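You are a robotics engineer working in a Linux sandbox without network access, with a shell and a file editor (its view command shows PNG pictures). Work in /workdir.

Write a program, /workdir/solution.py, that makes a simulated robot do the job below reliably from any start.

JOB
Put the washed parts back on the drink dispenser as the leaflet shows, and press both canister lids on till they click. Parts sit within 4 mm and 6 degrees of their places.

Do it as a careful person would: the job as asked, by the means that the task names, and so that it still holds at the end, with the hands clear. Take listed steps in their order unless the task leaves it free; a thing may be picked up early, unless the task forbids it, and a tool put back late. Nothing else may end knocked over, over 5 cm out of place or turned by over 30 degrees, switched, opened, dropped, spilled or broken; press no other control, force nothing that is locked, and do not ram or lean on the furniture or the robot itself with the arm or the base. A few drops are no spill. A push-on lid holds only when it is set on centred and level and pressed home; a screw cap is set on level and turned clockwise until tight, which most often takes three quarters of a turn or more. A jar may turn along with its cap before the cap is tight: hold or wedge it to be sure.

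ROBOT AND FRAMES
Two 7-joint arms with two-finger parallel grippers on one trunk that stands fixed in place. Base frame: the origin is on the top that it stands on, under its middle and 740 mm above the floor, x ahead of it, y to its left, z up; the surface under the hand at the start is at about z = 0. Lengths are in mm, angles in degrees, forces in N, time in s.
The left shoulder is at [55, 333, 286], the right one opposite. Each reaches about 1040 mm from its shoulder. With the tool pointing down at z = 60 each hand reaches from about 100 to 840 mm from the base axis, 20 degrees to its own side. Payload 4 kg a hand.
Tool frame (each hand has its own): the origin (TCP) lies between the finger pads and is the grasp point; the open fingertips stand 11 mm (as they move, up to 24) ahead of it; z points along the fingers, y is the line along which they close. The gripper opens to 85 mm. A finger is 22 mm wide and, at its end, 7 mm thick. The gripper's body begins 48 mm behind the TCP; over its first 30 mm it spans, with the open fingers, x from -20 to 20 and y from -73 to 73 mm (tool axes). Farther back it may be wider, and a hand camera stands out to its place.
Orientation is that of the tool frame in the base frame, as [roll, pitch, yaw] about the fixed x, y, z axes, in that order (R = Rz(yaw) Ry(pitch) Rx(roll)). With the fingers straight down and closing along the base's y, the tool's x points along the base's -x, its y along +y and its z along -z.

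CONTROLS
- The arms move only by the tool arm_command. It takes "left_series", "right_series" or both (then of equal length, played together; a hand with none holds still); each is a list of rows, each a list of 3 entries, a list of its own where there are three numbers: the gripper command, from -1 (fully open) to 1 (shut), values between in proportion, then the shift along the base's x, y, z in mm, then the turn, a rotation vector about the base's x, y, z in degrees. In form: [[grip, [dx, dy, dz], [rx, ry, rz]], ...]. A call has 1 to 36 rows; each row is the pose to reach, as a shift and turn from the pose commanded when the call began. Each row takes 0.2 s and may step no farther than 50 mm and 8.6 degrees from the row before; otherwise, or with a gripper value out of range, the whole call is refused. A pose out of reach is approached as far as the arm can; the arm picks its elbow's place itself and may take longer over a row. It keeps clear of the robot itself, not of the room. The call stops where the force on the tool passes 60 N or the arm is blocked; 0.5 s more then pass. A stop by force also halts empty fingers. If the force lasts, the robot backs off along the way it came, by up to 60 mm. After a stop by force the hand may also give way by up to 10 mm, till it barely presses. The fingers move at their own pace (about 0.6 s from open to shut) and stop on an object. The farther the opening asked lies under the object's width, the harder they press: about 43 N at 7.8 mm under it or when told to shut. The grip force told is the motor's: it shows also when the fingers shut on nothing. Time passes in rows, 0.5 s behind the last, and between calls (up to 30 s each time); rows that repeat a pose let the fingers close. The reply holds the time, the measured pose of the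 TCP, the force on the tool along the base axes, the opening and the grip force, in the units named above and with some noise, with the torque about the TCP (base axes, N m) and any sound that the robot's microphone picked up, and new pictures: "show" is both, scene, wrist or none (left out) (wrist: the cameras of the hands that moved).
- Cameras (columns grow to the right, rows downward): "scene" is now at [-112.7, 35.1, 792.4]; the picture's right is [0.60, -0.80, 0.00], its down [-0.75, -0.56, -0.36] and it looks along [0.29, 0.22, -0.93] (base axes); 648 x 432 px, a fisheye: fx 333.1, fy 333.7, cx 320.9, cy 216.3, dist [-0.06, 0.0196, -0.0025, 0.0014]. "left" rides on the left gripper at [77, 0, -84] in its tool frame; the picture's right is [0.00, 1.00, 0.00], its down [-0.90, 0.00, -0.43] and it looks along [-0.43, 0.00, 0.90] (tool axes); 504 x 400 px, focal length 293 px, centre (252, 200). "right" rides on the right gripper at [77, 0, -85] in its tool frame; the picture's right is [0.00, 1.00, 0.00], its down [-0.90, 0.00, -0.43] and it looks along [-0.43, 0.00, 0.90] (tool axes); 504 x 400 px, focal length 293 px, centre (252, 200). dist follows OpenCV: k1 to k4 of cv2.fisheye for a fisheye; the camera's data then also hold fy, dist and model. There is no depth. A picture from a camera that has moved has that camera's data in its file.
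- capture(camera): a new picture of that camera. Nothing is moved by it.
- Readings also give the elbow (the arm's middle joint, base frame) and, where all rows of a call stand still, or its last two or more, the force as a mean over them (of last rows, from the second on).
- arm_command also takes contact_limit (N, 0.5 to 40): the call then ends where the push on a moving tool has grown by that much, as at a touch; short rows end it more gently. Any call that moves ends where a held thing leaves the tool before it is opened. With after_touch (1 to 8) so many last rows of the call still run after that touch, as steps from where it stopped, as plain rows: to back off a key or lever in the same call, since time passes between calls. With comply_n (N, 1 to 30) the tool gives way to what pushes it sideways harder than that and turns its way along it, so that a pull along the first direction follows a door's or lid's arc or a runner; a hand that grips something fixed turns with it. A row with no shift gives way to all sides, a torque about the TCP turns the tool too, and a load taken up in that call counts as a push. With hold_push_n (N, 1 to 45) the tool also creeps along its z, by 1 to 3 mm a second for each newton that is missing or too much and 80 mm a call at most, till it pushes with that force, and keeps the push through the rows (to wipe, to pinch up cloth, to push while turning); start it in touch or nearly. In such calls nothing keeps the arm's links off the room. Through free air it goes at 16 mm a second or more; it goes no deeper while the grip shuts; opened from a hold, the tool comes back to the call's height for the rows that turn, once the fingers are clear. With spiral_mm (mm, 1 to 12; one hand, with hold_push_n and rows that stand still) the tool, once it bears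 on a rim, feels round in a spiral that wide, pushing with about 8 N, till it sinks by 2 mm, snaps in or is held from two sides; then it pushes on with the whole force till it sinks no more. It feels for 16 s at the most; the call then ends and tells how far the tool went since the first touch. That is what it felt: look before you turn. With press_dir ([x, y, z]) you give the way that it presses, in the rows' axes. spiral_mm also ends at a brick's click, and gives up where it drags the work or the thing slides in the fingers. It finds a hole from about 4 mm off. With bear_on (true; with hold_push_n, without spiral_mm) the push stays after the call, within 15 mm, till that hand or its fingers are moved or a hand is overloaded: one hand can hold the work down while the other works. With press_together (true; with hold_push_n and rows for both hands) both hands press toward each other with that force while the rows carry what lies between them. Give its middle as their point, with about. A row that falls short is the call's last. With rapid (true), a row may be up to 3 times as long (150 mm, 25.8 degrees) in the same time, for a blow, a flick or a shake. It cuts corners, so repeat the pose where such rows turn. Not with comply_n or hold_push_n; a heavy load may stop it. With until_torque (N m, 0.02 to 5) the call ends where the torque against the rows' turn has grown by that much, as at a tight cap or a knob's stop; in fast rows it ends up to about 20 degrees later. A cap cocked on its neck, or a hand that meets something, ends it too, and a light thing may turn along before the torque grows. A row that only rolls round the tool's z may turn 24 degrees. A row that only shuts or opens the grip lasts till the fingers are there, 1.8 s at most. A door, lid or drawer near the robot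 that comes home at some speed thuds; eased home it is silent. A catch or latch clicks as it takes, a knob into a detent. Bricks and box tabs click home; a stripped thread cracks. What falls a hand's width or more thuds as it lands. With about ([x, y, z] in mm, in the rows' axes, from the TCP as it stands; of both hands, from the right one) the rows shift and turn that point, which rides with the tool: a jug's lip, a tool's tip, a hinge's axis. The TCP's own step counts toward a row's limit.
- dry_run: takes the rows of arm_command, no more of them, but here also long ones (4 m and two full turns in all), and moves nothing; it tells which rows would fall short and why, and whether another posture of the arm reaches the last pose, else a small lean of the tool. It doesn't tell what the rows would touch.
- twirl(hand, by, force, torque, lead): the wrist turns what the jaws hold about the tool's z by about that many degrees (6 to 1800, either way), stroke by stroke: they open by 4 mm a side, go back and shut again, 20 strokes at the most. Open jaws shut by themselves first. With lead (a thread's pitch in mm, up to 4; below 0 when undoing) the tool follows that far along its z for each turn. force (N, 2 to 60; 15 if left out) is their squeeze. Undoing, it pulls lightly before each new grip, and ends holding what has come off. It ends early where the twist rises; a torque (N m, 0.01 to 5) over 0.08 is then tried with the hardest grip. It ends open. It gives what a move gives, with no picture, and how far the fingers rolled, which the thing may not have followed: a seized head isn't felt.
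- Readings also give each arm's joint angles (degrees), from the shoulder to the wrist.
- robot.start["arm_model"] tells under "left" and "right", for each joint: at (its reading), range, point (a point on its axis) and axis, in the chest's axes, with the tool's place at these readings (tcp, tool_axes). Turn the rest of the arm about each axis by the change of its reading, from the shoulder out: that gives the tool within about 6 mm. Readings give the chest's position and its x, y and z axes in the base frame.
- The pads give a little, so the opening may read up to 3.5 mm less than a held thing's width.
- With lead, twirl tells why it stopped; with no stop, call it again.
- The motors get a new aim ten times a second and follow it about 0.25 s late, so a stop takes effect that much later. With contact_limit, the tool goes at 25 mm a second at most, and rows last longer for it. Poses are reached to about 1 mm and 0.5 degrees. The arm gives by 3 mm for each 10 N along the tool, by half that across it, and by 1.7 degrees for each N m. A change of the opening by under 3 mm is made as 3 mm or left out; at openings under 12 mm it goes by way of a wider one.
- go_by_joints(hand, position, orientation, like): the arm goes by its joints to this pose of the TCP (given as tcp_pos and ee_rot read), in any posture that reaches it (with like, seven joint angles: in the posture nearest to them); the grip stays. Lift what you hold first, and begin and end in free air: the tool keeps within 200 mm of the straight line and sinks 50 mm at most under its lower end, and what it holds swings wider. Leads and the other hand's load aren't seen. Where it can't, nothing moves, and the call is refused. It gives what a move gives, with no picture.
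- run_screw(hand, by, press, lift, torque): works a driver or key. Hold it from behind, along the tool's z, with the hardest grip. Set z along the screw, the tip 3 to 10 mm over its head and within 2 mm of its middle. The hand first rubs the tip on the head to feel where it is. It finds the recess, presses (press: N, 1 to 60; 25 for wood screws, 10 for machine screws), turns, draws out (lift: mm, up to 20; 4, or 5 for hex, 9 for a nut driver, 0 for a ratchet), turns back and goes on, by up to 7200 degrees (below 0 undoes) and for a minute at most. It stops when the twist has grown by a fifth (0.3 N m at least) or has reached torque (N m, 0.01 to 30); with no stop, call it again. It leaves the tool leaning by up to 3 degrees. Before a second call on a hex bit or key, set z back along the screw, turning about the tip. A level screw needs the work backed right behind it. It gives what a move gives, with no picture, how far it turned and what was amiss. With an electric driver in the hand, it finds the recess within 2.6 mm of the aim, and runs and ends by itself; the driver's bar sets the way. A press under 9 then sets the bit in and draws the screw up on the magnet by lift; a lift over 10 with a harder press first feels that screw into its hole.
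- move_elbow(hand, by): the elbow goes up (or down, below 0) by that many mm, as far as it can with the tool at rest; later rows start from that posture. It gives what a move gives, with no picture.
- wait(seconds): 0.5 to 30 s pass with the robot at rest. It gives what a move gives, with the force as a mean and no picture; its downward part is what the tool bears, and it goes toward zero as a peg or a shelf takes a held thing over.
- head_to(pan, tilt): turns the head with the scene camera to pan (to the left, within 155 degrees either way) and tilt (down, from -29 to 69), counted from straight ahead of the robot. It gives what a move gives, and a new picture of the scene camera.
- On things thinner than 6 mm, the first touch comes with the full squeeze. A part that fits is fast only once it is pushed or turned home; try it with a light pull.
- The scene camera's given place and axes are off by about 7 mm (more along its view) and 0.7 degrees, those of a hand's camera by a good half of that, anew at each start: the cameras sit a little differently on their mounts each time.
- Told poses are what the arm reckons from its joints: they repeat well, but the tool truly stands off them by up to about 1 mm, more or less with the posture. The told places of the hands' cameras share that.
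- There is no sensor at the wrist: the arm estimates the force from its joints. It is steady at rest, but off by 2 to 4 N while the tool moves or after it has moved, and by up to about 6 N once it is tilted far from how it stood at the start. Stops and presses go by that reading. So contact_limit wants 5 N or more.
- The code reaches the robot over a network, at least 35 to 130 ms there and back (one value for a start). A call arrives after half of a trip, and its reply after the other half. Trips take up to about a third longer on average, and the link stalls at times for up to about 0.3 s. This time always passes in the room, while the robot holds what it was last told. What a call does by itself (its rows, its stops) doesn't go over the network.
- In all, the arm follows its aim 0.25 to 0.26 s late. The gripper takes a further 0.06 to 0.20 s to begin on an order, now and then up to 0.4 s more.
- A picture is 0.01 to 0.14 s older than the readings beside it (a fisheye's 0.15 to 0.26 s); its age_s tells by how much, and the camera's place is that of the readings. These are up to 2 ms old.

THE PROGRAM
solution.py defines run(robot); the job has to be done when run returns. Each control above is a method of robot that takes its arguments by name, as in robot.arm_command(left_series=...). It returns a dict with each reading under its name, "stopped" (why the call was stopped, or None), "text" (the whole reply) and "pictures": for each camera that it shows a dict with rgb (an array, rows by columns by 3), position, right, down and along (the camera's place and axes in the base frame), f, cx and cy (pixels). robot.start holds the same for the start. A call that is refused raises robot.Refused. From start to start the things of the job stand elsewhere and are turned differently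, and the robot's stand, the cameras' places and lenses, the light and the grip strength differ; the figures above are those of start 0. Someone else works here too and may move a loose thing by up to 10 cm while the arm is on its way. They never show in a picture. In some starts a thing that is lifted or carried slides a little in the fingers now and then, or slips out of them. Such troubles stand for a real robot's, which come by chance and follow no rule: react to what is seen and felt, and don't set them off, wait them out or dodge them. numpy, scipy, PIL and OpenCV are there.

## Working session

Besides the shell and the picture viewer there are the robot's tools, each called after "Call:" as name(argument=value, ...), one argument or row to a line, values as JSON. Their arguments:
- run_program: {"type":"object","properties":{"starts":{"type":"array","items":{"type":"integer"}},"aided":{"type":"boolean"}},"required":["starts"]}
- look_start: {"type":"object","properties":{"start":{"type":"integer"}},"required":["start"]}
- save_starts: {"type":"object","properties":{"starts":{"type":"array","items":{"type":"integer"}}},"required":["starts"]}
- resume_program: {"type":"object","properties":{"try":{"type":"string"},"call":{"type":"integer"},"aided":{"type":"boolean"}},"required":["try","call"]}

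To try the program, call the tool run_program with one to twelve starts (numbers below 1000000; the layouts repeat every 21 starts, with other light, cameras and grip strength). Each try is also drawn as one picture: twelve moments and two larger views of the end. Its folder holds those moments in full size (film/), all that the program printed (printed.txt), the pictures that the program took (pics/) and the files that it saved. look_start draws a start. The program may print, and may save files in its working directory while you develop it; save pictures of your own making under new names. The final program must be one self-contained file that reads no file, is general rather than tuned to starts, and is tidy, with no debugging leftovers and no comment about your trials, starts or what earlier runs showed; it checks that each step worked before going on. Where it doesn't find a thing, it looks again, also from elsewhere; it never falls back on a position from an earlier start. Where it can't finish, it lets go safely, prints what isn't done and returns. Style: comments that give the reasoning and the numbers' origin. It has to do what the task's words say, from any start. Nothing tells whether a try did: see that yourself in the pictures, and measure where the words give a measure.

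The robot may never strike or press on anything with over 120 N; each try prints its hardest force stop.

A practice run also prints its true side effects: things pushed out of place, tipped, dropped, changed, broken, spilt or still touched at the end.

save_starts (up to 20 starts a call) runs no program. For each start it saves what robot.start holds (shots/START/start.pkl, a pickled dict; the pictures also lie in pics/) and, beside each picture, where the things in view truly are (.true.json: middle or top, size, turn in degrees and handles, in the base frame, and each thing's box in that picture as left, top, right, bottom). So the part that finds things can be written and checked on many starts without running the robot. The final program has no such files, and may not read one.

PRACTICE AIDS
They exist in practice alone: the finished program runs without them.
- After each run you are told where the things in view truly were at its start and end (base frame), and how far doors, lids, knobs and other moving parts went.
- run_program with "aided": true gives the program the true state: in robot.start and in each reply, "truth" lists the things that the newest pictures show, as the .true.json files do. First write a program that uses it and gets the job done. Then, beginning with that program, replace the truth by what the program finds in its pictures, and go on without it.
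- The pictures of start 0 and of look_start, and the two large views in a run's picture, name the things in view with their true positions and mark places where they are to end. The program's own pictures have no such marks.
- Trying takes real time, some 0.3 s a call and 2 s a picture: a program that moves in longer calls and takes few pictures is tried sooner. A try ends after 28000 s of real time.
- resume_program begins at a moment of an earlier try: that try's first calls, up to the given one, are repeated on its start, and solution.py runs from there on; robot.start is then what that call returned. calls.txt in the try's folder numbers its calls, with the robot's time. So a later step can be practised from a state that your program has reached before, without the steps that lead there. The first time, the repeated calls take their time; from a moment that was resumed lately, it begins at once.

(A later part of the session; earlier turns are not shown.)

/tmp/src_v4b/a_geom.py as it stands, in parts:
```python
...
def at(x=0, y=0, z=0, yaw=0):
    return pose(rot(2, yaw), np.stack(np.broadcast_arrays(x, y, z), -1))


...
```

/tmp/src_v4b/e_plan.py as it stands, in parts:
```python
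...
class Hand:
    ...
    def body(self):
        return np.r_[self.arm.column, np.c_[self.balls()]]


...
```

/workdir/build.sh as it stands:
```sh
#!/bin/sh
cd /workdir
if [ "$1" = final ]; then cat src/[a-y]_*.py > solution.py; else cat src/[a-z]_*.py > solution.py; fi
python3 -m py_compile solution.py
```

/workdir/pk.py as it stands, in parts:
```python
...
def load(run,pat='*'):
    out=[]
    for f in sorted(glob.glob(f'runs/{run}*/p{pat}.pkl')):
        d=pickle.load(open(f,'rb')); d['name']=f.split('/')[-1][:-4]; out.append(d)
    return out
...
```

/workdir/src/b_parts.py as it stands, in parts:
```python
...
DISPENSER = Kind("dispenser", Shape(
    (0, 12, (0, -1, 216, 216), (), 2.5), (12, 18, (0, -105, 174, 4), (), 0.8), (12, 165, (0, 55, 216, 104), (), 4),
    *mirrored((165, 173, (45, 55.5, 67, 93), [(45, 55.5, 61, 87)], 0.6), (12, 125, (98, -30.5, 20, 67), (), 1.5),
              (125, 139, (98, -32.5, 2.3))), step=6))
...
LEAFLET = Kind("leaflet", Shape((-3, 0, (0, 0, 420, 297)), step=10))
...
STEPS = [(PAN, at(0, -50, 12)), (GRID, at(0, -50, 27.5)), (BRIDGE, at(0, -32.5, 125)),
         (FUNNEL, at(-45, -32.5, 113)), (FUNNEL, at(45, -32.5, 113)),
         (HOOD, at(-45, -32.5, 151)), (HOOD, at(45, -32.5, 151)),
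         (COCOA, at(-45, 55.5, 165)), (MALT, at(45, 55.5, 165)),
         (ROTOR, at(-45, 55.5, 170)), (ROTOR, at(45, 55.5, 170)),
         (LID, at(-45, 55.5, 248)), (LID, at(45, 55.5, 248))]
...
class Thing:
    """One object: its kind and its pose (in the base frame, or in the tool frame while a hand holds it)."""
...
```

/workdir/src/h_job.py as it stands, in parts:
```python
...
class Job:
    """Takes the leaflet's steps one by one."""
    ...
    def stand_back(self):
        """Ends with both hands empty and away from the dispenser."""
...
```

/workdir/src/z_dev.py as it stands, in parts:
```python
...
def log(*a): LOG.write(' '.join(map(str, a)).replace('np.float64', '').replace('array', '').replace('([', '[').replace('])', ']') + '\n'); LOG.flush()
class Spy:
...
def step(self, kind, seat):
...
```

View /workdir/v/m.png

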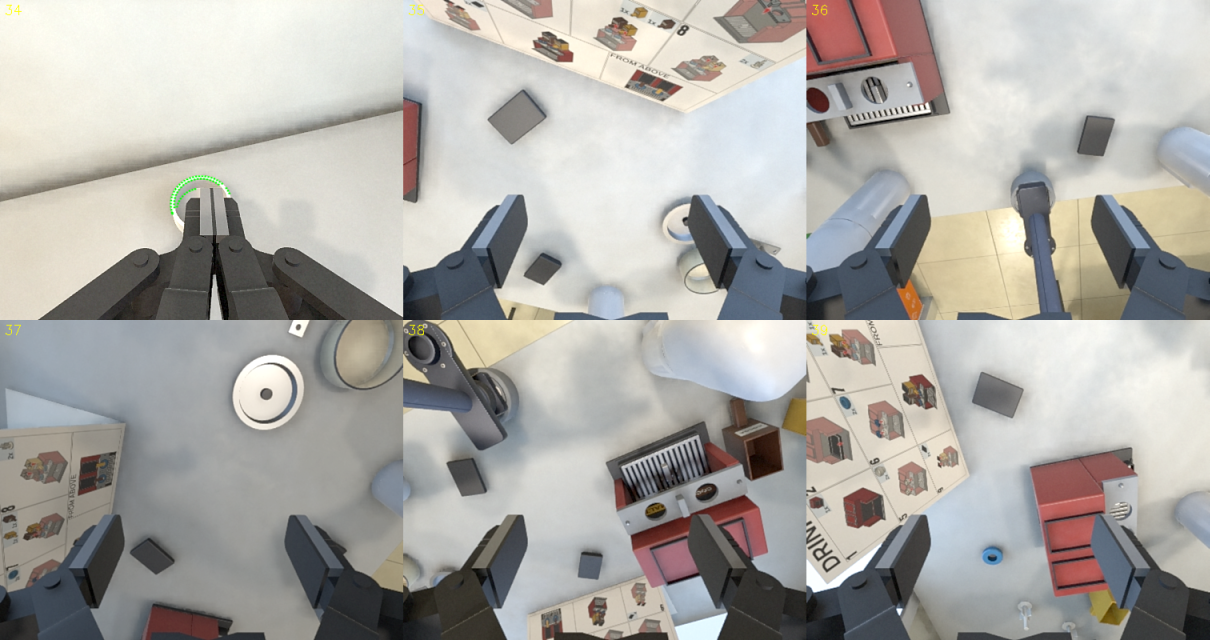

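```bash
cd /workdir; diff <(sed -n '/^import pickle, time, os/,$p' runs/043_start128/solution.py) /tmp/z_dev_clean.py; diff <(sed -n '/^import pickle, time, os/,$p' runs/041_start9/solution.py) /tmp/z_dev_clean.py | head -30; ls /tmp/z_*; for s in 210 211 215 216 218; do echo $s; grep -n -A4 "FORCED DROP" runs/044_start$s/log.txt | tail -5 | cut -c1-120; done
```

```text
81,96d80
< 
< def run(robot):
<     st = dict(robot.start); st['arm_model'] = pickle.load(open('/workdir/shots/2/start.pkl', 'rb'))['arm_model']
<     st['pictures'] = {c: robot.capture(camera=c)['pictures'][c] for c in ('left', 'right', 'scene')}
<     spy = Spy(robot); spy.start = st; pickle.dump(st, open('start.pkl', 'wb'))
<     job = Job(spy); room = job.room
<     K = {k.name: k for k, _ in STEPS}
<     room.dispenser = Thing(DISPENSER, at(270, 350, 0, -90), np.eye(4)); room.things = [room.dispenser]; room.floor = 0
<     for t in pickle.load(open('/workdir/layouts.pkl', 'rb'))[2]:
<         if t['name'] in K and not any(u.kind is K[t['name']] and norm((u.T - true_pose(t))[:3, 3]) < 20 for u in room.things): room.things.append(Thing(K[t['name']], true_pose(t)))
<     room.things.append(Thing(LEAFLET, at(644, 18, 0, -92) @ EASEL))
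<     for kind, seat in STEPS[:6]:
<         t = [t for t in room.things if t.kind is kind and t.seat is None][0]; t.T = room.dispenser.T @ seat; t.seat = seat
<     [t for t in room.things if t.kind is HOOD and t.seat is None][0].T = at(-34, 339)
<     for h in job.body.hands: h.opening = h.width
<     log('>> result', job.step(*STEPS[6]))
81,98d80
< 
< # dev only: some parts are tilted in the air and then have to be set aside as they hang
< ONCE = {ROTOR: 35, FUNNEL: 25, LID: 20}
< _take2 = Job.take
< def take2(self, plan):
<     _take2(self, plan)
<     a = ONCE.pop(plan.thing.kind, None)
<     if a:
<         h = plan.hand; self.body.glide(h, [shifted(h.tool @ pose(rot(1, a)), (0, 0, 20))]); STATE['on'] = True
<         raise Trouble('FORCED ASIDE')
< STATE = dict(on=False)
< Job.take = take2
< _free = Room.free_places
< def free(self, kind, rest, toward):
<     if STATE['on'] and any(rest is r for r in kind.rests): return np.zeros((0, 4, 4))
<     STATE['on'] = False
<     return _free(self, kind, rest, toward)
< Room.free_places = free
/tmp/z_dev_clean.py
/tmp/z_flip.py
/tmp/z_soak.py
210
511:>> FORCED DROP powder rotor [-65.9  80.4 282.3]
512-  #293 957s t=672.3 arm_command left_series=6 rows to 0.39 [-10.3  -9.    1. ] [-0.2  0.1  7.5] -> [339.  356.9 360.
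513-  #294 959s t=674.1 arm_command left_series=4 rows to 1.00 [0. 0. 0.] [0. 0. 0.] -> [339.1 356.9 360.3] q [-11.  -4.
514-  #295 959s t=675.3 wait seconds=0.5 
515->> the powder rotor slipped out
211
449:>> FORCED DROP cocoa canister [-113.7    6.3  232. ]
450-  #251 714s t=533.4 arm_command left_series=6 rows to 0.61 [ 27.5  17.2 -11.4] [ 0.2 -0.2  1.2] -> [361.9 -97.2 312.
451-  #252 715s t=535.1 arm_command left_series=4 rows to 1.00 [0. 0. 0.] [0. 0. 0.] -> [361.8 -97.1 313.2] q [ 55.  30.
452-  #253 716s t=536.2 wait seconds=0.5 
453->> the cocoa canister slipped out
215
300:>> FORCED DROP steam hood [-266.   -26.7  165.9]
301-  #170 503s t=371.1 arm_command left_series=6 rows to -0.58 [  7.3 -15.8   4.2] [-0.2 -0.1 -9.8] -> [297.5 601.5 199
302-  #171 505s t=372.9 arm_command left_series=4 rows to 1.00 [0. 0. 0.] [0. 0. 0.] -> [297.4 601.6 199.2] q [-49.  15.
303-  #172 506s t=374.0 wait seconds=0.5 
304->> the steam hood slipped out
216
292:>> FORCED DROP steam hood [-202.5   14.1  169.4]
293-  #163 397s t=296.4 arm_command left_series=6 rows to -0.60 [  0.7 -20.4   7. ] [ 0.1 -0.1 -3.2] -> [333.5 532.3 205
294-  #164 398s t=298.2 arm_command left_series=4 rows to 1.00 [0. 0. 0.] [0. 0. 0.] -> [333.5 532.4 205. ] q [-36.  11.
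295-  #165 399s t=299.2 wait seconds=0.5 
296->> the steam hood slipped out
218
178:>> FORCED DROP bowl bridge [-21.4 -78.1 197.4]
179-  #96 328s t=234.4 arm_command left_series=6 rows to 0.39 [13.9 -9.  -7.3] [-0.5 -3.7  2.7] -> [260.3 661.9 226.8] q
180-  #97 330s t=236.2 arm_command left_series=4 rows to 1.00 [0. 0. 0.] [0. 0. 0.] -> [260.3 661.9 226.8] q [ -64.   14
181-  #98 330s t=237.3 wait seconds=0.5 
182->> the bowl bridge slipped out
```

```bash
cd /workdir; cat > /tmp/z_res.py <<'E'

# dev only: goes on from a saved state of an earlier try
def run(robot):
    d0, n, name, steps = RES[min(RES, key=lambda t: abs(t - robot.start['time']))]
    st = dict(robot.start); old = pickle.load(open(f'/workdir/runs/{d0}/start.pkl', 'rb')); st['arm_model'] = old['arm_model']
    st['pictures'] = {c: robot.capture(camera=c)['pictures'][c] for c in ('left', 'right', 'scene')}
    spy = Spy(robot); spy.start = st; pickle.dump(st, open('start.pkl', 'wb'))
    job = Job(spy); room = job.room; room.floor = 0
    K = {k.name: k for k in [k for k, _ in STEPS] + [DISPENSER, LEAFLET]}
    for k in range(3, n + 1):
        d = pickle.load(open(f'/workdir/runs/{d0}/v{k:03d}.pkl', 'rb'))
        for h in job.body.hands:
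            if h.side == d['side']: h.mount.T = d['mount']
    room.things = [Thing(K[a], T, seat) for a, T, seat in d['things']]; room.dispenser = room.things[0]
    for h in job.body.hands:
        h.opening = h.width
        if h.side == d['side']: job.body.lost = Thing(K[name], h.tool @ at(z=50))
    first = sum(t.seat is not None for t in room.things) - 1
    for s in STEPS[first:first + steps]:
        ok = job.step(*s); log('>> result', s[0].name, ok)
        if not ok: break
    job.stand_back()
RES = {675.3: ('044_start210', 99, 'powder rotor', 2), 536.2: ('044_start211', 85, 'cocoa canister', 1), 374.0: ('044_start215', 57, 'steam hood', 1),
       299.2: ('044_start216', 56, 'steam hood', 2), 237.3: ('044_start218', 32, 'bowl bridge', 1)}
E
cat /tmp/z_dev_clean.py /tmp/z_res.py > src/z_dev.py; ./build.sh; for p in 210:675.3 211:536.2 215:374.0 216:299.2 218:237.3; do grep " ${p#*:} s" runs/044_start${p%:*}/calls.txt | head -1; done
```

```text
295 675.3 s wait
253 536.2 s wait
172 374.0 s wait
165 299.2 s wait
98 237.3 s wait
```

Call:
resume_program(
  try="044_start210",
  call=295,
  aided=true,
)

```text
start 210: the program ran to its end; ended at 791 s after 61 calls; force stops 0; side effects: none; picture: runs/047_start210/film.png
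truly, at the start (base frame, mm): drip pan middle [199.0, -92.0, 12.0], turned 12.0 degrees; cup grid middle [376.0, -175.0, 11.0], turned -105.0 degrees; bowl bridge middle [435.0, 66.0, 13.0], turned 101.0 degrees; mixing funnel middle [475.0, 389.0, 23.0], turned -139.0 degrees; cocoa canister middle [366.0, 490.0, 45.0], turned 93.0 degrees; powder rotor middle [349.0, 664.0, 37.0], turned 2.0 degrees; steam hood middle [258.0, 656.0, 10.0], turned -124.0 degrees; malt canister middle [185.0, 498.0, 45.0], turned -52.0 degrees; powder rotor middle [407.0, 593.0, 37.0], turned 117.0 degrees; canister lid middle [165.0, 101.0, 10.0], turned -37.0 degrees; canister lid middle [189.0, -250.0, 10.0], turned 43.0 degrees; leaflet middle [625.0, 37.0, 133.0], turned -96.0 degrees; drink dispenser middle [270.0, 300.0, 87.0], turned -90.0 degrees
truly, at the end (base frame, mm): drip pan middle [218.0, 300.0, 24.0], turned -90.0 degrees; cup grid middle [219.0, 300.0, 38.0], turned 91.0 degrees; bowl bridge middle [237.0, 300.0, 138.0], turned 90.0 degrees; mixing funnel middle [238.0, 346.0, 136.0], turned -34.0 degrees; steam hood middle [239.0, 253.0, 161.0], turned -153.0 degrees; cocoa canister middle [299.0, 346.0, 210.0], turned -90.0 degrees; powder rotor middle [326.0, 255.0, 207.0], turned 0.0 degrees; mixing funnel middle [238.0, 254.0, 136.0], turned -150.0 degrees; steam hood middle [239.0, 346.0, 161.0], turned -169.0 degrees; malt canister middle [299.0, 255.0, 210.0], turned -90.0 degrees; powder rotor middle [325.0, 345.0, 207.0], turned -90.0 degrees; canister lid middle [165.0, 101.0, 10.0], turned -37.0 degrees; canister lid middle [189.0, -250.0, 10.0], turned 43.0 degrees; leaflet middle [625.0, 37.0, 133.0], turned -96.0 degrees; drink dispenser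 middle [270.0, 300.0, 87.0], turned -90.0 degrees
```

Call:
resume_program(
  try="044_start211",
  call=253,
  aided=true,
)

```text
start 211: the program ran to its end; ended at 1098 s after 150 calls; force stops 0; side effects: none; picture: runs/048_start211/film.png
truly, at the start (base frame, mm): drip pan middle [913.0, 9.0, 12.0], turned 90.0 degrees; cup grid middle [725.0, -53.0, 11.0], turned 80.0 degrees; bowl bridge middle [605.0, -88.0, 13.0], turned 92.0 degrees; mixing funnel middle [162.0, 182.0, 23.0], turned 87.0 degrees; steam hood middle [113.0, -173.0, 10.0], turned 179.0 degrees; cocoa canister middle [280.0, -77.0, 45.0], turned -4.0 degrees; powder rotor middle [127.0, -71.0, 37.0], turned -85.0 degrees; mixing funnel middle [364.0, 126.0, 23.0], turned 106.0 degrees; steam hood middle [219.0, -318.0, 10.0], turned 150.0 degrees; malt canister middle [187.0, 37.0, 45.0], turned -179.0 degrees; powder rotor middle [-108.0, -225.0, 37.0], turned -166.0 degrees; canister lid middle [658.0, -339.0, 10.0], turned -90.0 degrees; canister lid middle [804.0, -216.0, 10.0], turned 36.0 degrees; drink dispenser middle [450.0, -80.0, 87.0], turned 0.0 degrees
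truly, at the end (base frame, mm): drip pan middle [450.0, -130.0, 24.0], turned 0.0 degrees; cup grid middle [450.0, -130.0, 38.0], turned -180.0 degrees; bowl bridge middle [451.0, -112.0, 138.0], turned 0.0 degrees; mixing funnel middle [496.0, -112.0, 136.0], turned 42.0 degrees; steam hood middle [496.0, -113.0, 161.0], turned -150.0 degrees; cocoa canister middle [405.0, -51.0, 210.0], turned 0.0 degrees; powder rotor middle [127.0, -71.0, 37.0], turned -85.0 degrees; mixing funnel middle [406.0, -112.0, 136.0], turned 91.0 degrees; steam hood middle [407.0, -112.0, 161.0], turned -126.0 degrees; malt canister middle [187.0, 37.0, 45.0], turned -179.0 degrees; powder rotor middle [-108.0, -225.0, 37.0], turned -166.0 degrees; canister lid middle [658.0, -339.0, 10.0], turned -90.0 degrees; canister lid middle [804.0, -216.0, 10.0], turned 36.0 degrees; leaflet middle [763.0, 263.0, 133.0], turned -10.0 degrees; drink dispenser middle [450.0, -80.0, 87.0], turned 0.0 degrees
```

Call:
resume_program(
  try="044_start215",
  call=172,
  aided=true,
)

```text
start 215: the program ran to its end; ended at 832 s after 121 calls; force stops 0; side effects: none; picture: runs/049_start215/film.png
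truly, at the start (base frame, mm): drip pan middle [298.0, -50.0, 12.0], turned 0.0 degrees; cup grid middle [186.0, 75.0, 11.0], turned -9.0 degrees; bowl bridge middle [325.0, 190.0, 13.0], turned -1.0 degrees; mixing funnel middle [68.0, 753.0, 23.0], turned 140.0 degrees; steam hood middle [199.0, 733.0, 10.0], turned 98.0 degrees; cocoa canister middle [321.0, 522.0, 45.0], turned 91.0 degrees; powder rotor middle [395.0, 606.0, 37.0], turned -152.0 degrees; mixing funnel middle [510.0, 597.0, 23.0], turned -165.0 degrees; steam hood middle [292.0, 831.0, 10.0], turned -33.0 degrees; malt canister middle [233.0, 614.0, 45.0], turned -95.0 degrees; powder rotor middle [393.0, 711.0, 37.0], turned 171.0 degrees; canister lid middle [464.0, 63.0, 10.0], turned -125.0 degrees; canister lid middle [245.0, -184.0, 10.0], turned -132.0 degrees; drink dispenser middle [320.0, 350.0, 87.0], turned -90.0 degrees; leaflet middle [687.0, 69.0, 133.0], turned -96.0 degrees
truly, at the end (base frame, mm): drip pan middle [270.0, 352.0, 24.0], turned 90.0 degrees; cup grid middle [271.0, 352.0, 38.0], turned 90.0 degrees; bowl bridge middle [288.0, 350.0, 138.0], turned -90.0 degrees; mixing funnel middle [288.0, 395.0, 136.0], turned 49.0 degrees; steam hood middle [225.0, 567.0, 27.0], turned 2.0 degrees; cocoa canister middle [321.0, 522.0, 45.0], turned 91.0 degrees; powder rotor middle [395.0, 606.0, 37.0], turned -152.0 degrees; mixing funnel middle [287.0, 305.0, 136.0], turned -179.0 degrees; steam hood middle [288.0, 395.0, 161.0], turned -78.0 degrees; malt canister middle [234.0, 614.0, 45.0], turned -95.0 degrees; canister lid middle [464.0, 63.0, 10.0], turned -125.0 degrees; canister lid middle [245.0, -184.0, 10.0], turned -132.0 degrees; drink dispenser middle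 [320.0, 350.0, 87.0], turned -90.0 degrees; tiffin lid middle [365.0, -298.0, 10.0], turned -90.0 degrees; medium tiffin tin middle [263.0, -395.0, 24.0], turned -90.0 degrees
```

Call:
resume_program(
  try="044_start216",
  call=165,
  aided=true,
)

```text
start 216: the program ran to its end; ended at 895 s after 256 calls; force stops 0; side effects: none; picture: runs/050_start216/film.png
truly, at the start (base frame, mm): drip pan middle [182.0, -30.0, 12.0], turned 8.0 degrees; cup grid middle [141.0, 139.0, 11.0], turned -138.0 degrees; bowl bridge middle [439.0, 23.0, 13.0], turned -85.0 degrees; mixing funnel middle [546.0, 670.0, 23.0], turned -69.0 degrees; steam hood middle [292.0, 683.0, 10.0], turned -44.0 degrees; cocoa canister middle [381.0, 554.0, 45.0], turned -80.0 degrees; powder rotor middle [550.0, 852.0, 37.0], turned -128.0 degrees; mixing funnel middle [280.0, 867.0, 23.0], turned 123.0 degrees; steam hood middle [232.0, 554.0, 10.0], turned 161.0 degrees; malt canister middle [127.0, 802.0, 45.0], turned -96.0 degrees; powder rotor middle [437.0, 743.0, 37.0], turned 80.0 degrees; canister lid middle [366.0, -174.0, 10.0], turned 113.0 degrees; canister lid middle [78.0, -208.0, 10.0], turned 86.0 degrees; drink dispenser middle [320.0, 350.0, 87.0], turned -90.0 degrees; leaflet middle [649.0, 12.0, 133.0], turned -98.0 degrees
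truly, at the end (base frame, mm): drip pan middle [269.0, 350.0, 24.0], turned -90.0 degrees; cup grid middle [270.0, 350.0, 38.0], turned -90.0 degrees; bowl bridge middle [287.0, 350.0, 138.0], turned -90.0 degrees; mixing funnel middle [287.0, 395.0, 136.0], turned -69.0 degrees; steam hood middle [254.0, 609.0, 10.0], turned 145.0 degrees; cocoa canister middle [383.0, 554.0, 45.0], turned -80.0 degrees; powder rotor middle [550.0, 852.0, 37.0], turned -128.0 degrees; mixing funnel middle [287.0, 305.0, 136.0], turned 88.0 degrees; steam hood middle [287.0, 396.0, 161.0], turned 89.0 degrees; malt canister middle [127.0, 802.0, 45.0], turned -96.0 degrees; canister lid middle [366.0, -174.0, 10.0], turned 113.0 degrees; canister lid middle [78.0, -208.0, 10.0], turned 86.0 degrees; drink dispenser middle [320.0, 350.0, 87.0], turned -90.0 degrees; leaflet middle [649.0, 12.0, 133.0], turned -98.0 degrees; tiffin lid middle [365.0, -298.0, 10.0], turned -90.0 degrees
```

Call:
resume_program(
  try="044_start218",
  call=98,
  aided=true,
)

```text
start 218: the program ran to its end; ended at 512 s after 93 calls; force stops 0; side effects: none; picture: runs/051_start218/film.png
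truly, at the start (base frame, mm): drip pan middle [298.0, 250.0, 12.0], turned 0.0 degrees; cup grid middle [360.0, 383.0, 11.0], turned -6.0 degrees; bowl bridge middle [324.0, 492.0, 13.0], turned 1.0 degrees; steam hood middle [107.0, 896.0, 10.0], turned 173.0 degrees; cocoa canister middle [573.0, 916.0, 45.0], turned 57.0 degrees; powder rotor middle [275.0, 829.0, 37.0], turned 104.0 degrees; mixing funnel middle [285.0, 1037.0, 23.0], turned -146.0 degrees; steam hood middle [379.0, 1170.0, 10.0], turned 64.0 degrees; malt canister middle [343.0, 911.0, 45.0], turned -83.0 degrees; powder rotor middle [84.0, 744.0, 37.0], turned -108.0 degrees; canister lid middle [456.0, 208.0, 10.0], turned -147.0 degrees; canister lid middle [231.0, 111.0, 10.0], turned 143.0 degrees; tiffin lid middle [365.0, 2.0, 10.0], turned -90.0 degrees; medium tiffin tin middle [263.0, -95.0, 24.0], turned -90.0 degrees; tiffin handle middle [358.0, -165.0, 21.0], turned -90.0 degrees
truly, at the end (base frame, mm): drip pan middle [271.0, 650.0, 24.0], turned 90.0 degrees; cup grid middle [272.0, 651.0, 38.0], turned 90.0 degrees; bowl bridge middle [287.0, 650.0, 138.0], turned -90.0 degrees; steam hood middle [107.0, 896.0, 10.0], turned 173.0 degrees; cocoa canister middle [573.0, 916.0, 45.0], turned 57.0 degrees; powder rotor middle [275.0, 829.0, 37.0], turned 104.0 degrees; malt canister middle [343.0, 911.0, 45.0], turned -83.0 degrees; powder rotor middle [1.0, 745.0, 37.0], turned -144.0 degrees; canister lid middle [456.0, 208.0, 10.0], turned -147.0 degrees; canister lid middle [231.0, 111.0, 10.0], turned 143.0 degrees; tiffin handle middle [358.0, -165.0, 21.0], turned -90.0 degrees; medium tiffin tin middle [263.0, -95.0, 24.0], turned -90.0 degrees; drink dispenser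 middle [320.0, 650.0, 87.0], turned -90.0 degrees; tiffin lid middle [365.0, 2.0, 10.0], turned -90.0 degrees; deep tiffin tin middle [263.0, -232.0, 28.0], turned -90.0 degrees
```

```bash
cd /workdir && ls && ls keep && wc -l src/*.py && cat build.sh && cat so.sh lg.sh sm.sh
```

```text
__pycache__
build.sh
cal.pkl
dev.py
dims.json
edit.py
explib.py
keep
kin.py
layouts.pkl
lg.sh
meas.py
mont.py
pics
pk.py
runs
shots
sm.sh
so.sh
solution.py
src
start0
v
vis.py
final_v1.py
final_v2.py
final_v3.py
final_v4.py
   199 src/a_geom.py
   211 src/b_parts.py
    77 src/c_arm.py
   251 src/d_vision.py
   265 src/e_plan.py
   155 src/f_body.py
   319 src/g_find.py
   380 src/h_job.py
   104 src/z_dev.py
  1961 total
#!/bin/sh
cd /workdir
if [ "$1" = final ]; then cat src/[a-y]_*.py > solution.py; else cat src/[a-z]_*.py > solution.py; fi
python3 -m py_compile solution.py
#!/bin/bash
# so.sh RUN : forced drops and what came of them
for d in runs/$1_start*; do echo "== $d"; ./lg.sh $(basename $d) "^>>|^fallen|Error" | sed -e 's/^fallen [0-9.]*s 0.0 None/f-/' -e 's/^fallen [0-9.]*s \([0-9.]*\) .*, \([0-9]*\)))$/f\1\/\2°/' -e 's/^fallen [0-9.]*s \([0-9.]*\) .*None)$/f\1\/?/' -e 's/>> //' -e 's/FORCED DROP/\nDROP/' -e 's/^the [a-z]* \([a-z]*\) slipped out/slip/' -e 's/the [a-z]* [a-z]* is not where it was/moved/' | cut -c1-70 | uniq | tr '\n' ';' | sed -e 's/;;/\n  /g'; echo; done
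#!/bin/bash
# lg.sh RUN [pattern] : compact log
grep -v "^sightings" runs/$1/log.txt | sed -e 's/  */ /g' -e 's/\[ /[/g' -e 's/like=\[[^]]*\]//' -e 's/orientation=\[[^]]*\]//' -e 's/position=\[[^]]*\]//' -e 's/np.float[0-9]*//g' -e 's/arm_command //' -e 's/go_by_joints hand=/J /' -e 's/_series=/ /' -e 's/contact_limit/cl/' -e 's/ t=[0-9.None]*//' | grep -E "${2:-.}"
#!/bin/bash
# sm.sh RUNPREFIX : troubles of each start
for d in runs/$1_start*; do echo "== $d"; grep -E "^>>|REFUSED|Error|Traceback" $d/log.txt | grep -v -E "trials|below|sits|peck 0 0 short|^>> pressed .* 1$" | sed -e 's/position.*like.*}//' | cut -c1-150 | uniq -c | head -${2:-14}; done
```

```bash
cd /workdir && ./so.sh 049 | tail -30; echo ------; ./so.sh 050 | tail -40; echo ------; ./so.sh 051 | tail -30
```

```text
== runs/049_start215
f-;f0.05/90°;f0.02/90°;f-;no grasp takes the steam hood to its place;f-;result steam hood True;
------
== runs/050_start216
f-;result steam hood True;moved;result steam hood False;
------
== runs/051_start218
f-;f0.2/5°;result bowl bridge True;
```

```bash
cd /workdir && cat src/h_job.py
```

```text
# ---------------------------------------------------------------------------------- the job

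TOUCH = 8  # N: a stop at this push is clear of the arm's 2 to 4 N of force error, and harms nothing
PRESSES = (32, 45)  # N: push fits go home under 6 to 30 N; 45 is the most that the arm will hold

# How a part may slide and pivot between the jaws, a little or a lot (tool frame), and sit amiss (its own frame).
TIPS = nudge([(x, 0, z, 0, turn, 0) for x in range(-3, 4) for z in range(-3, 9) for turn in range(-6, 7, 2)])
SWINGS = nudge([(x, 0, z, 0, turn, 0) for x in range(-8, 9, 2) for z in range(-6, 15, 2) for turn in range(-30, 31, 3)])
PERCHES = nudge([(x, y, z, a, b, 0) for x in range(-6, 7, 3) for y in range(-6, 7, 3) for z in range(3, 19, 3)
                 for a in range(-12, 13, 4) for b in range(-12, 13, 4)])
SPINS = at(yaw=np.arange(-44, 45, 2))
SLIDES = at(*np.mgrid[-4:5, -4:5].reshape(2, -1))  # rims are 3 wide, so a fit may catch on the wrong side of one
# Where to try a part that lands on a rim; the tightest seats have 1 mm of play to each side.
PECKS = [(0, 0), (0, 0), (1.5, 0), (-1.5, 0), (0, 1.5), (0, -1.5), (1.5, 1.5), (-1.5, -1.5), (1.5, -1.5), (-1.5, 1.5)]


class Job:
    """Takes the leaflet's steps one by one."""

    def __init__(self, robot):
        self.body = Body(robot)
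        self.room, self.scout = self.body.room, Scout(self.body)

    def plan(self, things, goal, rise=30):
        plans = [self.room.transfer(hand, thing, goal, rise) for thing in things for hand in self.body.hands]
        return min(filter(None, plans), key=lambda plan: plan.cost, default=None)

    def lose(self, thing):
        self.room.things.remove(thing)
        self.body.lost = thing

    def approach(self, hand, thing, way):
        """Goes down to a grasp, looking on the way whether the part still lies there; gives the way as it went."""
        body, kind, planned = self.body, thing.kind, thing.T
        others = [other for other in self.room.things if other is not thing]
        tools, freedom = np.array(way.tools), [1, 1, 0, 0, 0, 1] if thing.loose else [2] * 6
        for leg in (slice(0), slice(None, 1, -1), slice(1, None, -1)):  # at the top, 24 mm short, at the part
            if len(tools[leg]) and body.glide(hand, tools[leg], contact_limit=TOUCH):
                self.room.snags.append((hand, tools[0]))
                body.back_out(hand, tools)
                raise Trouble(f"the hand did not get down to the {kind.name}")
            view, top = body.look(hand), not len(tools[leg])
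            if top and thing.loose:
                there = self.scout.refresh(view, thing) or view.support(thing, others)[1] < 0.3  # or out of view
                thing.T = kind.nearest_turn(thing.T, planned)
                if self.room.gaps(hand, np.array(way.joints), [hand.width], without=thing)[:, 0].min() < 0:
                    raise Trouble(f"something has come to lie close to the {kind.name}")
            else:
                trial = Thing(kind, thing.T)
                fit([(trial, view)], {trial: freedom}, [5, 3, 2, 2, 1.5, 1.5], others)
                there = view.support(trial, others)[0] > 0.6 * kind.least
                thing.T = trial.T if there else thing.T
            if not there:
                self.room.snags.append((hand, tools[0]))  # if the view was at fault, another grasp gives another
                if top or not thing.loose:
                    self.lose(thing)
            if not (there and near(planned, thing.T, 6, 6)):
                body.back_out(hand, tools)
                raise Trouble(f"the {kind.name} is not where it was")
            tools = begun_at(way, thing.T @ inv(planned) @ way.tools[0])
        return tools

    def take(self, plan):
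        """Picks the part up and brings it out into free air."""
        body, hand, thing, grasp, way = self.body, plan.hand, plan.thing, plan.grasp, plan.reach
        body.go_to_top(hand, way)
        body.grip(hand, reaching(grasp.width)[1])
        tools = self.approach(hand, thing, way)
        body.grip(hand, 0)
        if not max(grasp.width - 4, 0.8) < hand.width < grasp.width + 3:
            body.grip(hand, reaching(grasp.width)[1])
            body.back_out(hand, tools)
            self.room.snags.append((hand, tools[0]))
            self.lose(thing)
            raise Trouble(f"the fingers did not close on the {thing.kind.name}")
        self.room.things.remove(thing)
        # The jaws centre the part and turn it square to them; what else the hand is off by stays.
        off = difference(np.eye(4), inv(hand.tool) @ tools[0]) * [1, 0, 1, 0, 1, 0]
        hand.load, hand.grasp, hand.grasped = Thing(thing.kind, nudge(off) @ inv(grasp.tool)), grasp, hand.width
        stopped = body.glide(hand, begun_at(plan.take, tools[0])[1:])
        if stopped:
            raise Trouble(f"lifting the {thing.kind.name} {stopped}")

    def measure(self, hand, beneath=()):
        """One picture shows the held part and what it goes on, so that errors of the camera cancel."""
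        view, load, tool = self.body.look(hand), hand.load, hand.tool
        part = Thing(load.kind, tool @ load.T)
        things = self.room.things + [part]
        closing = load.T[1, :3] ** 2  # the jaws fix all but sliding between them and pivoting about their line
        held, slid, pivoted = ([*(shift - (shift - 0.5) * closing), *(pivot * closing + 0.05)]
                               for shift, pivot in ((0.5, 0), (1, 0), (2, 2)))
        contact = at(z=fingertip(hand.width) - 5)
        sunk = shifted(part.T, np.arange(2, 13)[:, None] * [0, 0, -1])
        tipped, swung = (tool @ contact @ moves @ inv(hand.grasp.tool @ contact) for moves in (TIPS, SWINGS))
        # A pivot can always be bent to fit a little better, so it needs a clear lead, or a knock to explain it.
        surprises = [(sunk, slid, 0.03), (tipped, pivoted, 0.11), (swung, pivoted, 0.03 if hand.knocked else 0.16)]
        if part.kind is ROTOR and beneath:  # its round stem may roll between the jaws, which matters only in its seat
            surprises.append((part.T @ SPINS, [*held[:5], 3], 0.03))
        locate(view, part, things, held, surprises)
        load.T, hand.knocked = inv(tool) @ part.T, False
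        self.register(view, beneath, things)

    def register(self, view, beneath, things):
        """Measures the dispenser, and then what sits on it; each camera places them a little differently."""
        freedom = [1, 1, 0, 0, 0, 0.3]
        for thing in beneath:
            before, whole = thing.T, thing is self.room.dispenser
            locate(view, thing, things, freedom, [(before @ SLIDES, freedom, 0.08 if whole else 0.2)])
            if view.evidence(thing, things) < 50:  # a sliver that shows past the load would only mislead
                thing.T = before
            elif whole:
                for other in things:
                    if other.seat is not None and other is not thing:
                        other.T = thing.T @ inv(before) @ other.T

    def lower(self, hand, way, goal, beneath, stages):
        """Brings the load down a way, measuring it again at some heights; tells whether it arrived."""
        body, start = self.body, hand.load.T

        def aim(height=0):
            return shifted(hand.load.kind.nearest_turn(goal(), way.tools[0] @ start) @ inv(hand.load.T), (0, 0, height))

        def as_planned():
            """Measures anew, and tells whether the way still fits: the aim is near it, and within the joints' ends."""
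            self.measure(hand, beneath)
            postures = hand.arm.inverse(aim(), hand.q[2] + np.array([-15, 0, 15]))  # the arm swivels a little by itself
            return near(aim(), way.tools[0], 8, 5) and hand.arm.spare(postures).max() > 0

        def aligned(height):
            for _ in range(3):
                if not as_planned():
                    return False
                if near(hand.tool, aim(height), 0.7, 0.5):
                    break
                body.glide(hand, [aim(height)] * 2, contact_limit=TOUCH)
            return True

        if not as_planned():
            return False
        path = [T for T in begun_at(way, aim())[::-1] if T[2, 3] > aim(stages[0])[2, 3]]
        for height in stages:
            hand.knocked = bool(body.glide(hand, path + [aim(height)], contact_limit=TOUCH))
            if hand.knocked or not aligned(height):
                return False
            path = []
        # Where the part lands on a rim, it is lifted and tried again a little to each side.
        for count, (x, y) in enumerate(PECKS):
            aside = goal()[:3, :3] @ (x, y, 0)
            if count:
                lifted = shifted(hand.tool, (0, 0, 4))
                body.glide(hand, [lifted, shifted(aim(lifted[2, 3] - aim()[2, 3]), aside)])
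            body.glide(hand, [shifted(aim(-3), aside)], step=3, contact_limit=TOUCH)
            if not as_planned():
                return False
            if hand.tool[2, 3] - aim()[2, 3] < 2.5:
                return True
        return False

    def deliver(self, hand, way, goal, beneath=(), stages=(20,)):
        """Sets the load down at a goal and lets go. If it shifts in the jaws, the way there is planned anew."""
        body, kind = self.body, hand.load.kind
        for _ in range(3):
            body.go_to_top(hand, way)
            if self.lower(hand, way, goal, beneath, stages):
                thing, hand.load = Thing(kind, hand.tool @ hand.load.T), None
                self.room.things.append(thing)
                body.grip(hand, parting(hand.grasped)[1])
                body.glide(hand, begun_at(way, hand.tool)[1:])
                return thing
            self.room.snags.append((hand, way.tools[0]))
            body.back_out(hand, np.array(way.tools))
            way = self.room.way_to(hand, goal(), stages[0])
            if way is None:
                break
        raise Trouble(f"the {kind.name} could not be set down")

    def let_down(self, hand):
        """Lowers the load till something bears it, and lets go; how it comes to rest is not known."""
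        body, start = self.body, hand.tool
        body.glide(hand, [shifted(start, (0, 0, -start[2, 3]))], contact_limit=TOUCH)
        body.lost, hand.load = Thing(hand.load.kind, hand.tool @ hand.load.T), None
        body.grip(hand, parting(hand.grasped)[1])
        body.glide(hand, [start])

    def set_down(self, hand, way, place):
        """Rests the load at a place on the counter."""
        try:
            self.deliver(hand, way, lambda: place).T = place
        except Trouble:
            if not hand.load or norm((hand.tool @ hand.load.T - place)[:2, 3]) > 60:
                raise
            self.let_down(hand)  # it is over the place, but does not hang as it seems to

    def set_aside(self, hand):
        """Frees a hand by setting its load on the counter: upright if it can, else on a side, else as it hangs."""
        kind, T = hand.load.kind, hand.tool @ hand.load.T
        hanging = at(z=20) @ kind.resting(T[:3, :3])  # with room for fingertips that may reach lower than it does
        for rest in (kind.rests[0], kind.nearest_rest(T), hanging):
            for place in self.room.free_places(kind, rest, T[:3, 3]):
                way = self.room.way_to(hand, place, 30)
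                if way and rest is hanging:
                    self.body.go_to_top(hand, way)
                    return self.let_down(hand)
                if way:
                    return self.set_down(hand, way, place)
        raise Trouble(f"there is no place for the {kind.name}")

    def stopover(self, thing, goal, rest):
        """A plan that rests a part on the counter where another grasp takes it on or rights it, and that place."""
        kind, found = thing.kind, []
        self.room.things.remove(thing)
        for place in self.room.free_places(kind, rest, (thing.T[:3, 3] + goal[:3, 3]) / 2):
            first = self.plan([thing], place)
            onward = [(goal, kind.stages[0])]
            onward += [(place @ inv(rest) @ at(yaw=180) @ better, 30) for better in kind.better_rests(rest)]
            second = first and next(filter(None, (self.plan([Thing(kind, place)], *end) for end in onward)), None)
            if second:
                found.append((first.cost + second.cost, first, place))
                if len(found) == 6:
                    break
        self.room.things.append(thing)
        return min(found, key=lambda item: item[0], default=(0, None, None))[1:]

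    def relay(self, thing, goal):
        """Moves a part that no single grasp brings to its goal, and turns it as far upright as one grasp can."""
        lying = thing.kind.nearest_rest(thing.T)
        for rest in (*thing.kind.better_rests(lying), lying):
            plan, place = self.stopover(thing, goal, rest)
            if plan:
                self.take(plan)
                return self.set_down(plan.hand, plan.put, place)
        if self.room.close is TIGHT:  # it may not lie as it seemed to
            self.lose(thing)
        self.room.close = TIGHT
        raise Trouble(f"no grasp takes the {thing.kind.name} to its place")

    def preview(self, plan, things):
        """Measures what a part will go on with the empty hand, from where it will bring the part."""
        self.body.grip(plan.hand, parting(plan.grasp.width)[1])
        self.body.go_to_top(plan.hand, plan.put)
        view, planned = self.body.look(plan.hand), self.room.dispenser.T
        for _ in range(3):  # each round makes up for 5 mm or so, and the head's camera may have been off by 10
            self.register(view, things, self.room.things)
        if not near(planned, self.room.dispenser.T, 4, 2):
            raise Trouble("the dispenser does not stand quite where it seemed to")

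    def fit_in(self, plan, seat, again):
        """Takes a part to its seat, which is measured on what the part rests on."""
        body, hand, kind = self.body, plan.hand, plan.thing.kind
        beneath = [self.room.dispenser]
        beneath += [thing for thing in self.room.things if thing.kind in RESTS_ON.get(kind, ())
                    and thing.seat is not None and abs(thing.seat[0, 3] - seat[0, 3]) < 50]
        watched = beneath[:-1] if kind is GRID else beneath  # the grid hides the pan

        def goal():
            return beneath[-1].T @ inv(beneath[-1].seat) @ seat

        if (kind is PAN or again) and plan.thing.loose:  # the pan hides the dispenser
            self.preview(plan, beneath)
        self.take(plan)
        clicks = body.clicks
        try:
            thing = self.deliver(hand, plan.put, goal, [] if kind is PAN else watched, kind.stages)
        except Trouble:
            if not body.lost or norm((body.lost.T - goal())[:2, 3]) > 15:
                raise
            print(f"the {kind.name} slipped out over its seat")
            body.rise(hand)
            body.grip(hand, parting(plan.grasp.width)[1])
            thing, body.lost = Thing(kind, goal()), None
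            self.room.things.append(thing)
        self.inspect(hand, thing, seat)
        if kind is LID:
            self.press(hand, thing, clicks)
        thing.seat = seat

    def levelled(self, thing, seat):
        """The pose of a part that has sunk to its seat's height where it is, with the axes of the dispenser."""
        return at(*thing.T[:2, 3], seat[2, 3], yaw_of(thing.kind.nearest_turn(thing.T, self.room.dispenser.T)))

    def seated(self, thing, seat):
        """Whether a part has sunk into a seat; the lowest rim that it can be caught on is 6 high."""
        hull, level = thing.shape.hull, self.levelled(thing, seat)
        raised = (apply(thing.T, hull) - hull)[:, 2].max() - seat[2, 3]
        if abs(raised) > 4 or not near(self.room.dispenser.T @ seat, level, 6, 5):
            return False
        thing.T = level
        return True

    def inspect(self, hand, thing, seat):
        """Looks whether a part that was let go is there, and has sunk into its seat."""
        view, kind, things = self.body.look(hand), thing.kind, self.room.things
        thing.T = self.levelled(thing, seat)
        locate(view, thing, things, [2, 2, 0, 0, 0, 2], [(thing.T @ PERCHES, [2] * 6, 0.1)])
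        settle(thing, [view], things)
        support, share = view.support(thing, things)
        if share > 0.3 and not (support > 0.85 * kind.least and view.has_colour(thing, things)):
            self.lose(thing)
            raise Trouble(f"the {kind.name} is not in its place")
        if not self.seated(thing, seat):
            raise Trouble(f"the {kind.name} does not sit in its place")

    def press(self, hand, lid, clicks):
        """Presses the lid's middle with the shut fingertips, till more than `clicks` clicks have been heard."""
        body, gate, R = self.body, hand.tool, hand.tool[:3, :3]
        body.grip(hand, 0)
        corner = R @ [11 * -np.sign(R[2, 0]) * (abs(R[2, 0]) > 0.1), 0, fingertip(0)]  # the lowest, if it leans
        touch = pose(R, apply(lid.T, np.array([0, 0, 19]))[0] - corner)
        body.glide(hand, [shifted(touch, (0, 0, 15)), shifted(touch, (0, 0, 1))], contact_limit=TOUCH)
        for force in PRESSES:
            body.rows(hand, [hand.tool] * 12, hold_push_n=force, press_dir=[0, 0, -1])
            if body.clicks > clicks:
                break
        body.rows(hand, [shifted(hand.tool, (0, 0, z)) for z in (20, 35)])  # the arm gave by up to 14 mm
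        body.glide(hand, [gate])
        if body.clicks == clicks:
            raise Trouble("the lid did not click")

    def free_hands(self):
        for hand in self.body.hands:
            self.body.rise(hand)
            if hand.load:
                self.set_aside(hand)

    def step(self, kind, seat):
        """One step of the leaflet; tells whether it is done. After any trouble, it goes on from what is then known."""
        self.room.close = CLOSE
        for attempt in range(12):
            try:
                self.free_hands()
                if self.body.lost:
                    lost, self.body.lost = self.body.lost, None
                    found = self.scout.recover(lost, seat)
                    if found and found.kind is not LID and self.seated(found, seat):  # it fell right into place
                        found.seat = seat
                        return True
                things = [thing for thing in self.room.things if thing.kind is kind and thing.seat is None]
                if not things:
                    self.scout.survey()
                    if kind in self.scout.missing(self.room.things):
                        print(f"the {kind.name} is not to be seen")
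                        return False
                    continue
                things = [thing for thing in things if not thing.loose] or things  # one that lies amiss comes first
                goal = self.room.dispenser.T @ seat
                plan = self.plan(things, goal, kind.stages[0])
                if plan:
                    self.fit_in(plan, seat, attempt > 0)
                    return True
                self.relay(min(things, key=lambda thing: norm(thing.T[:3, 3] - goal[:3, 3])), goal)
            except (Trouble, self.body.robot.Refused) as trouble:
                print(trouble)
        return False

    def stand_back(self):
        """Ends with both hands empty and away from the dispenser."""
        body = self.body
        with suppress(Trouble, body.robot.Refused):
            self.free_hands()
        for hand in body.hands:
            with suppress(Trouble, body.robot.Refused):
                if hand.load:
                    self.let_down(hand)
                if self.room.dispenser and norm((hand.tool - self.room.dispenser.T)[:2, 3]) < 220:
                    spots = body.parking(hand, 50)
                    apart = norm((hand.arm.forward(spots)[0] - self.room.dispenser.T)[:, :2, 3], axis=1)
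                    body.park(hand, spots[apart > 220])


def run(robot):
    job, steps = Job(robot), list(STEPS)
    try:
        job.scout.find_all()
        while steps and job.step(*steps[0]):
            steps.pop(0)
    except (Trouble, robot.Refused) as trouble:
        print(trouble)
    finally:
        job.stand_back()
        print("Not done: " + ", ".join(kind.name for kind, _ in steps) if steps else "All parts are in place.")
```

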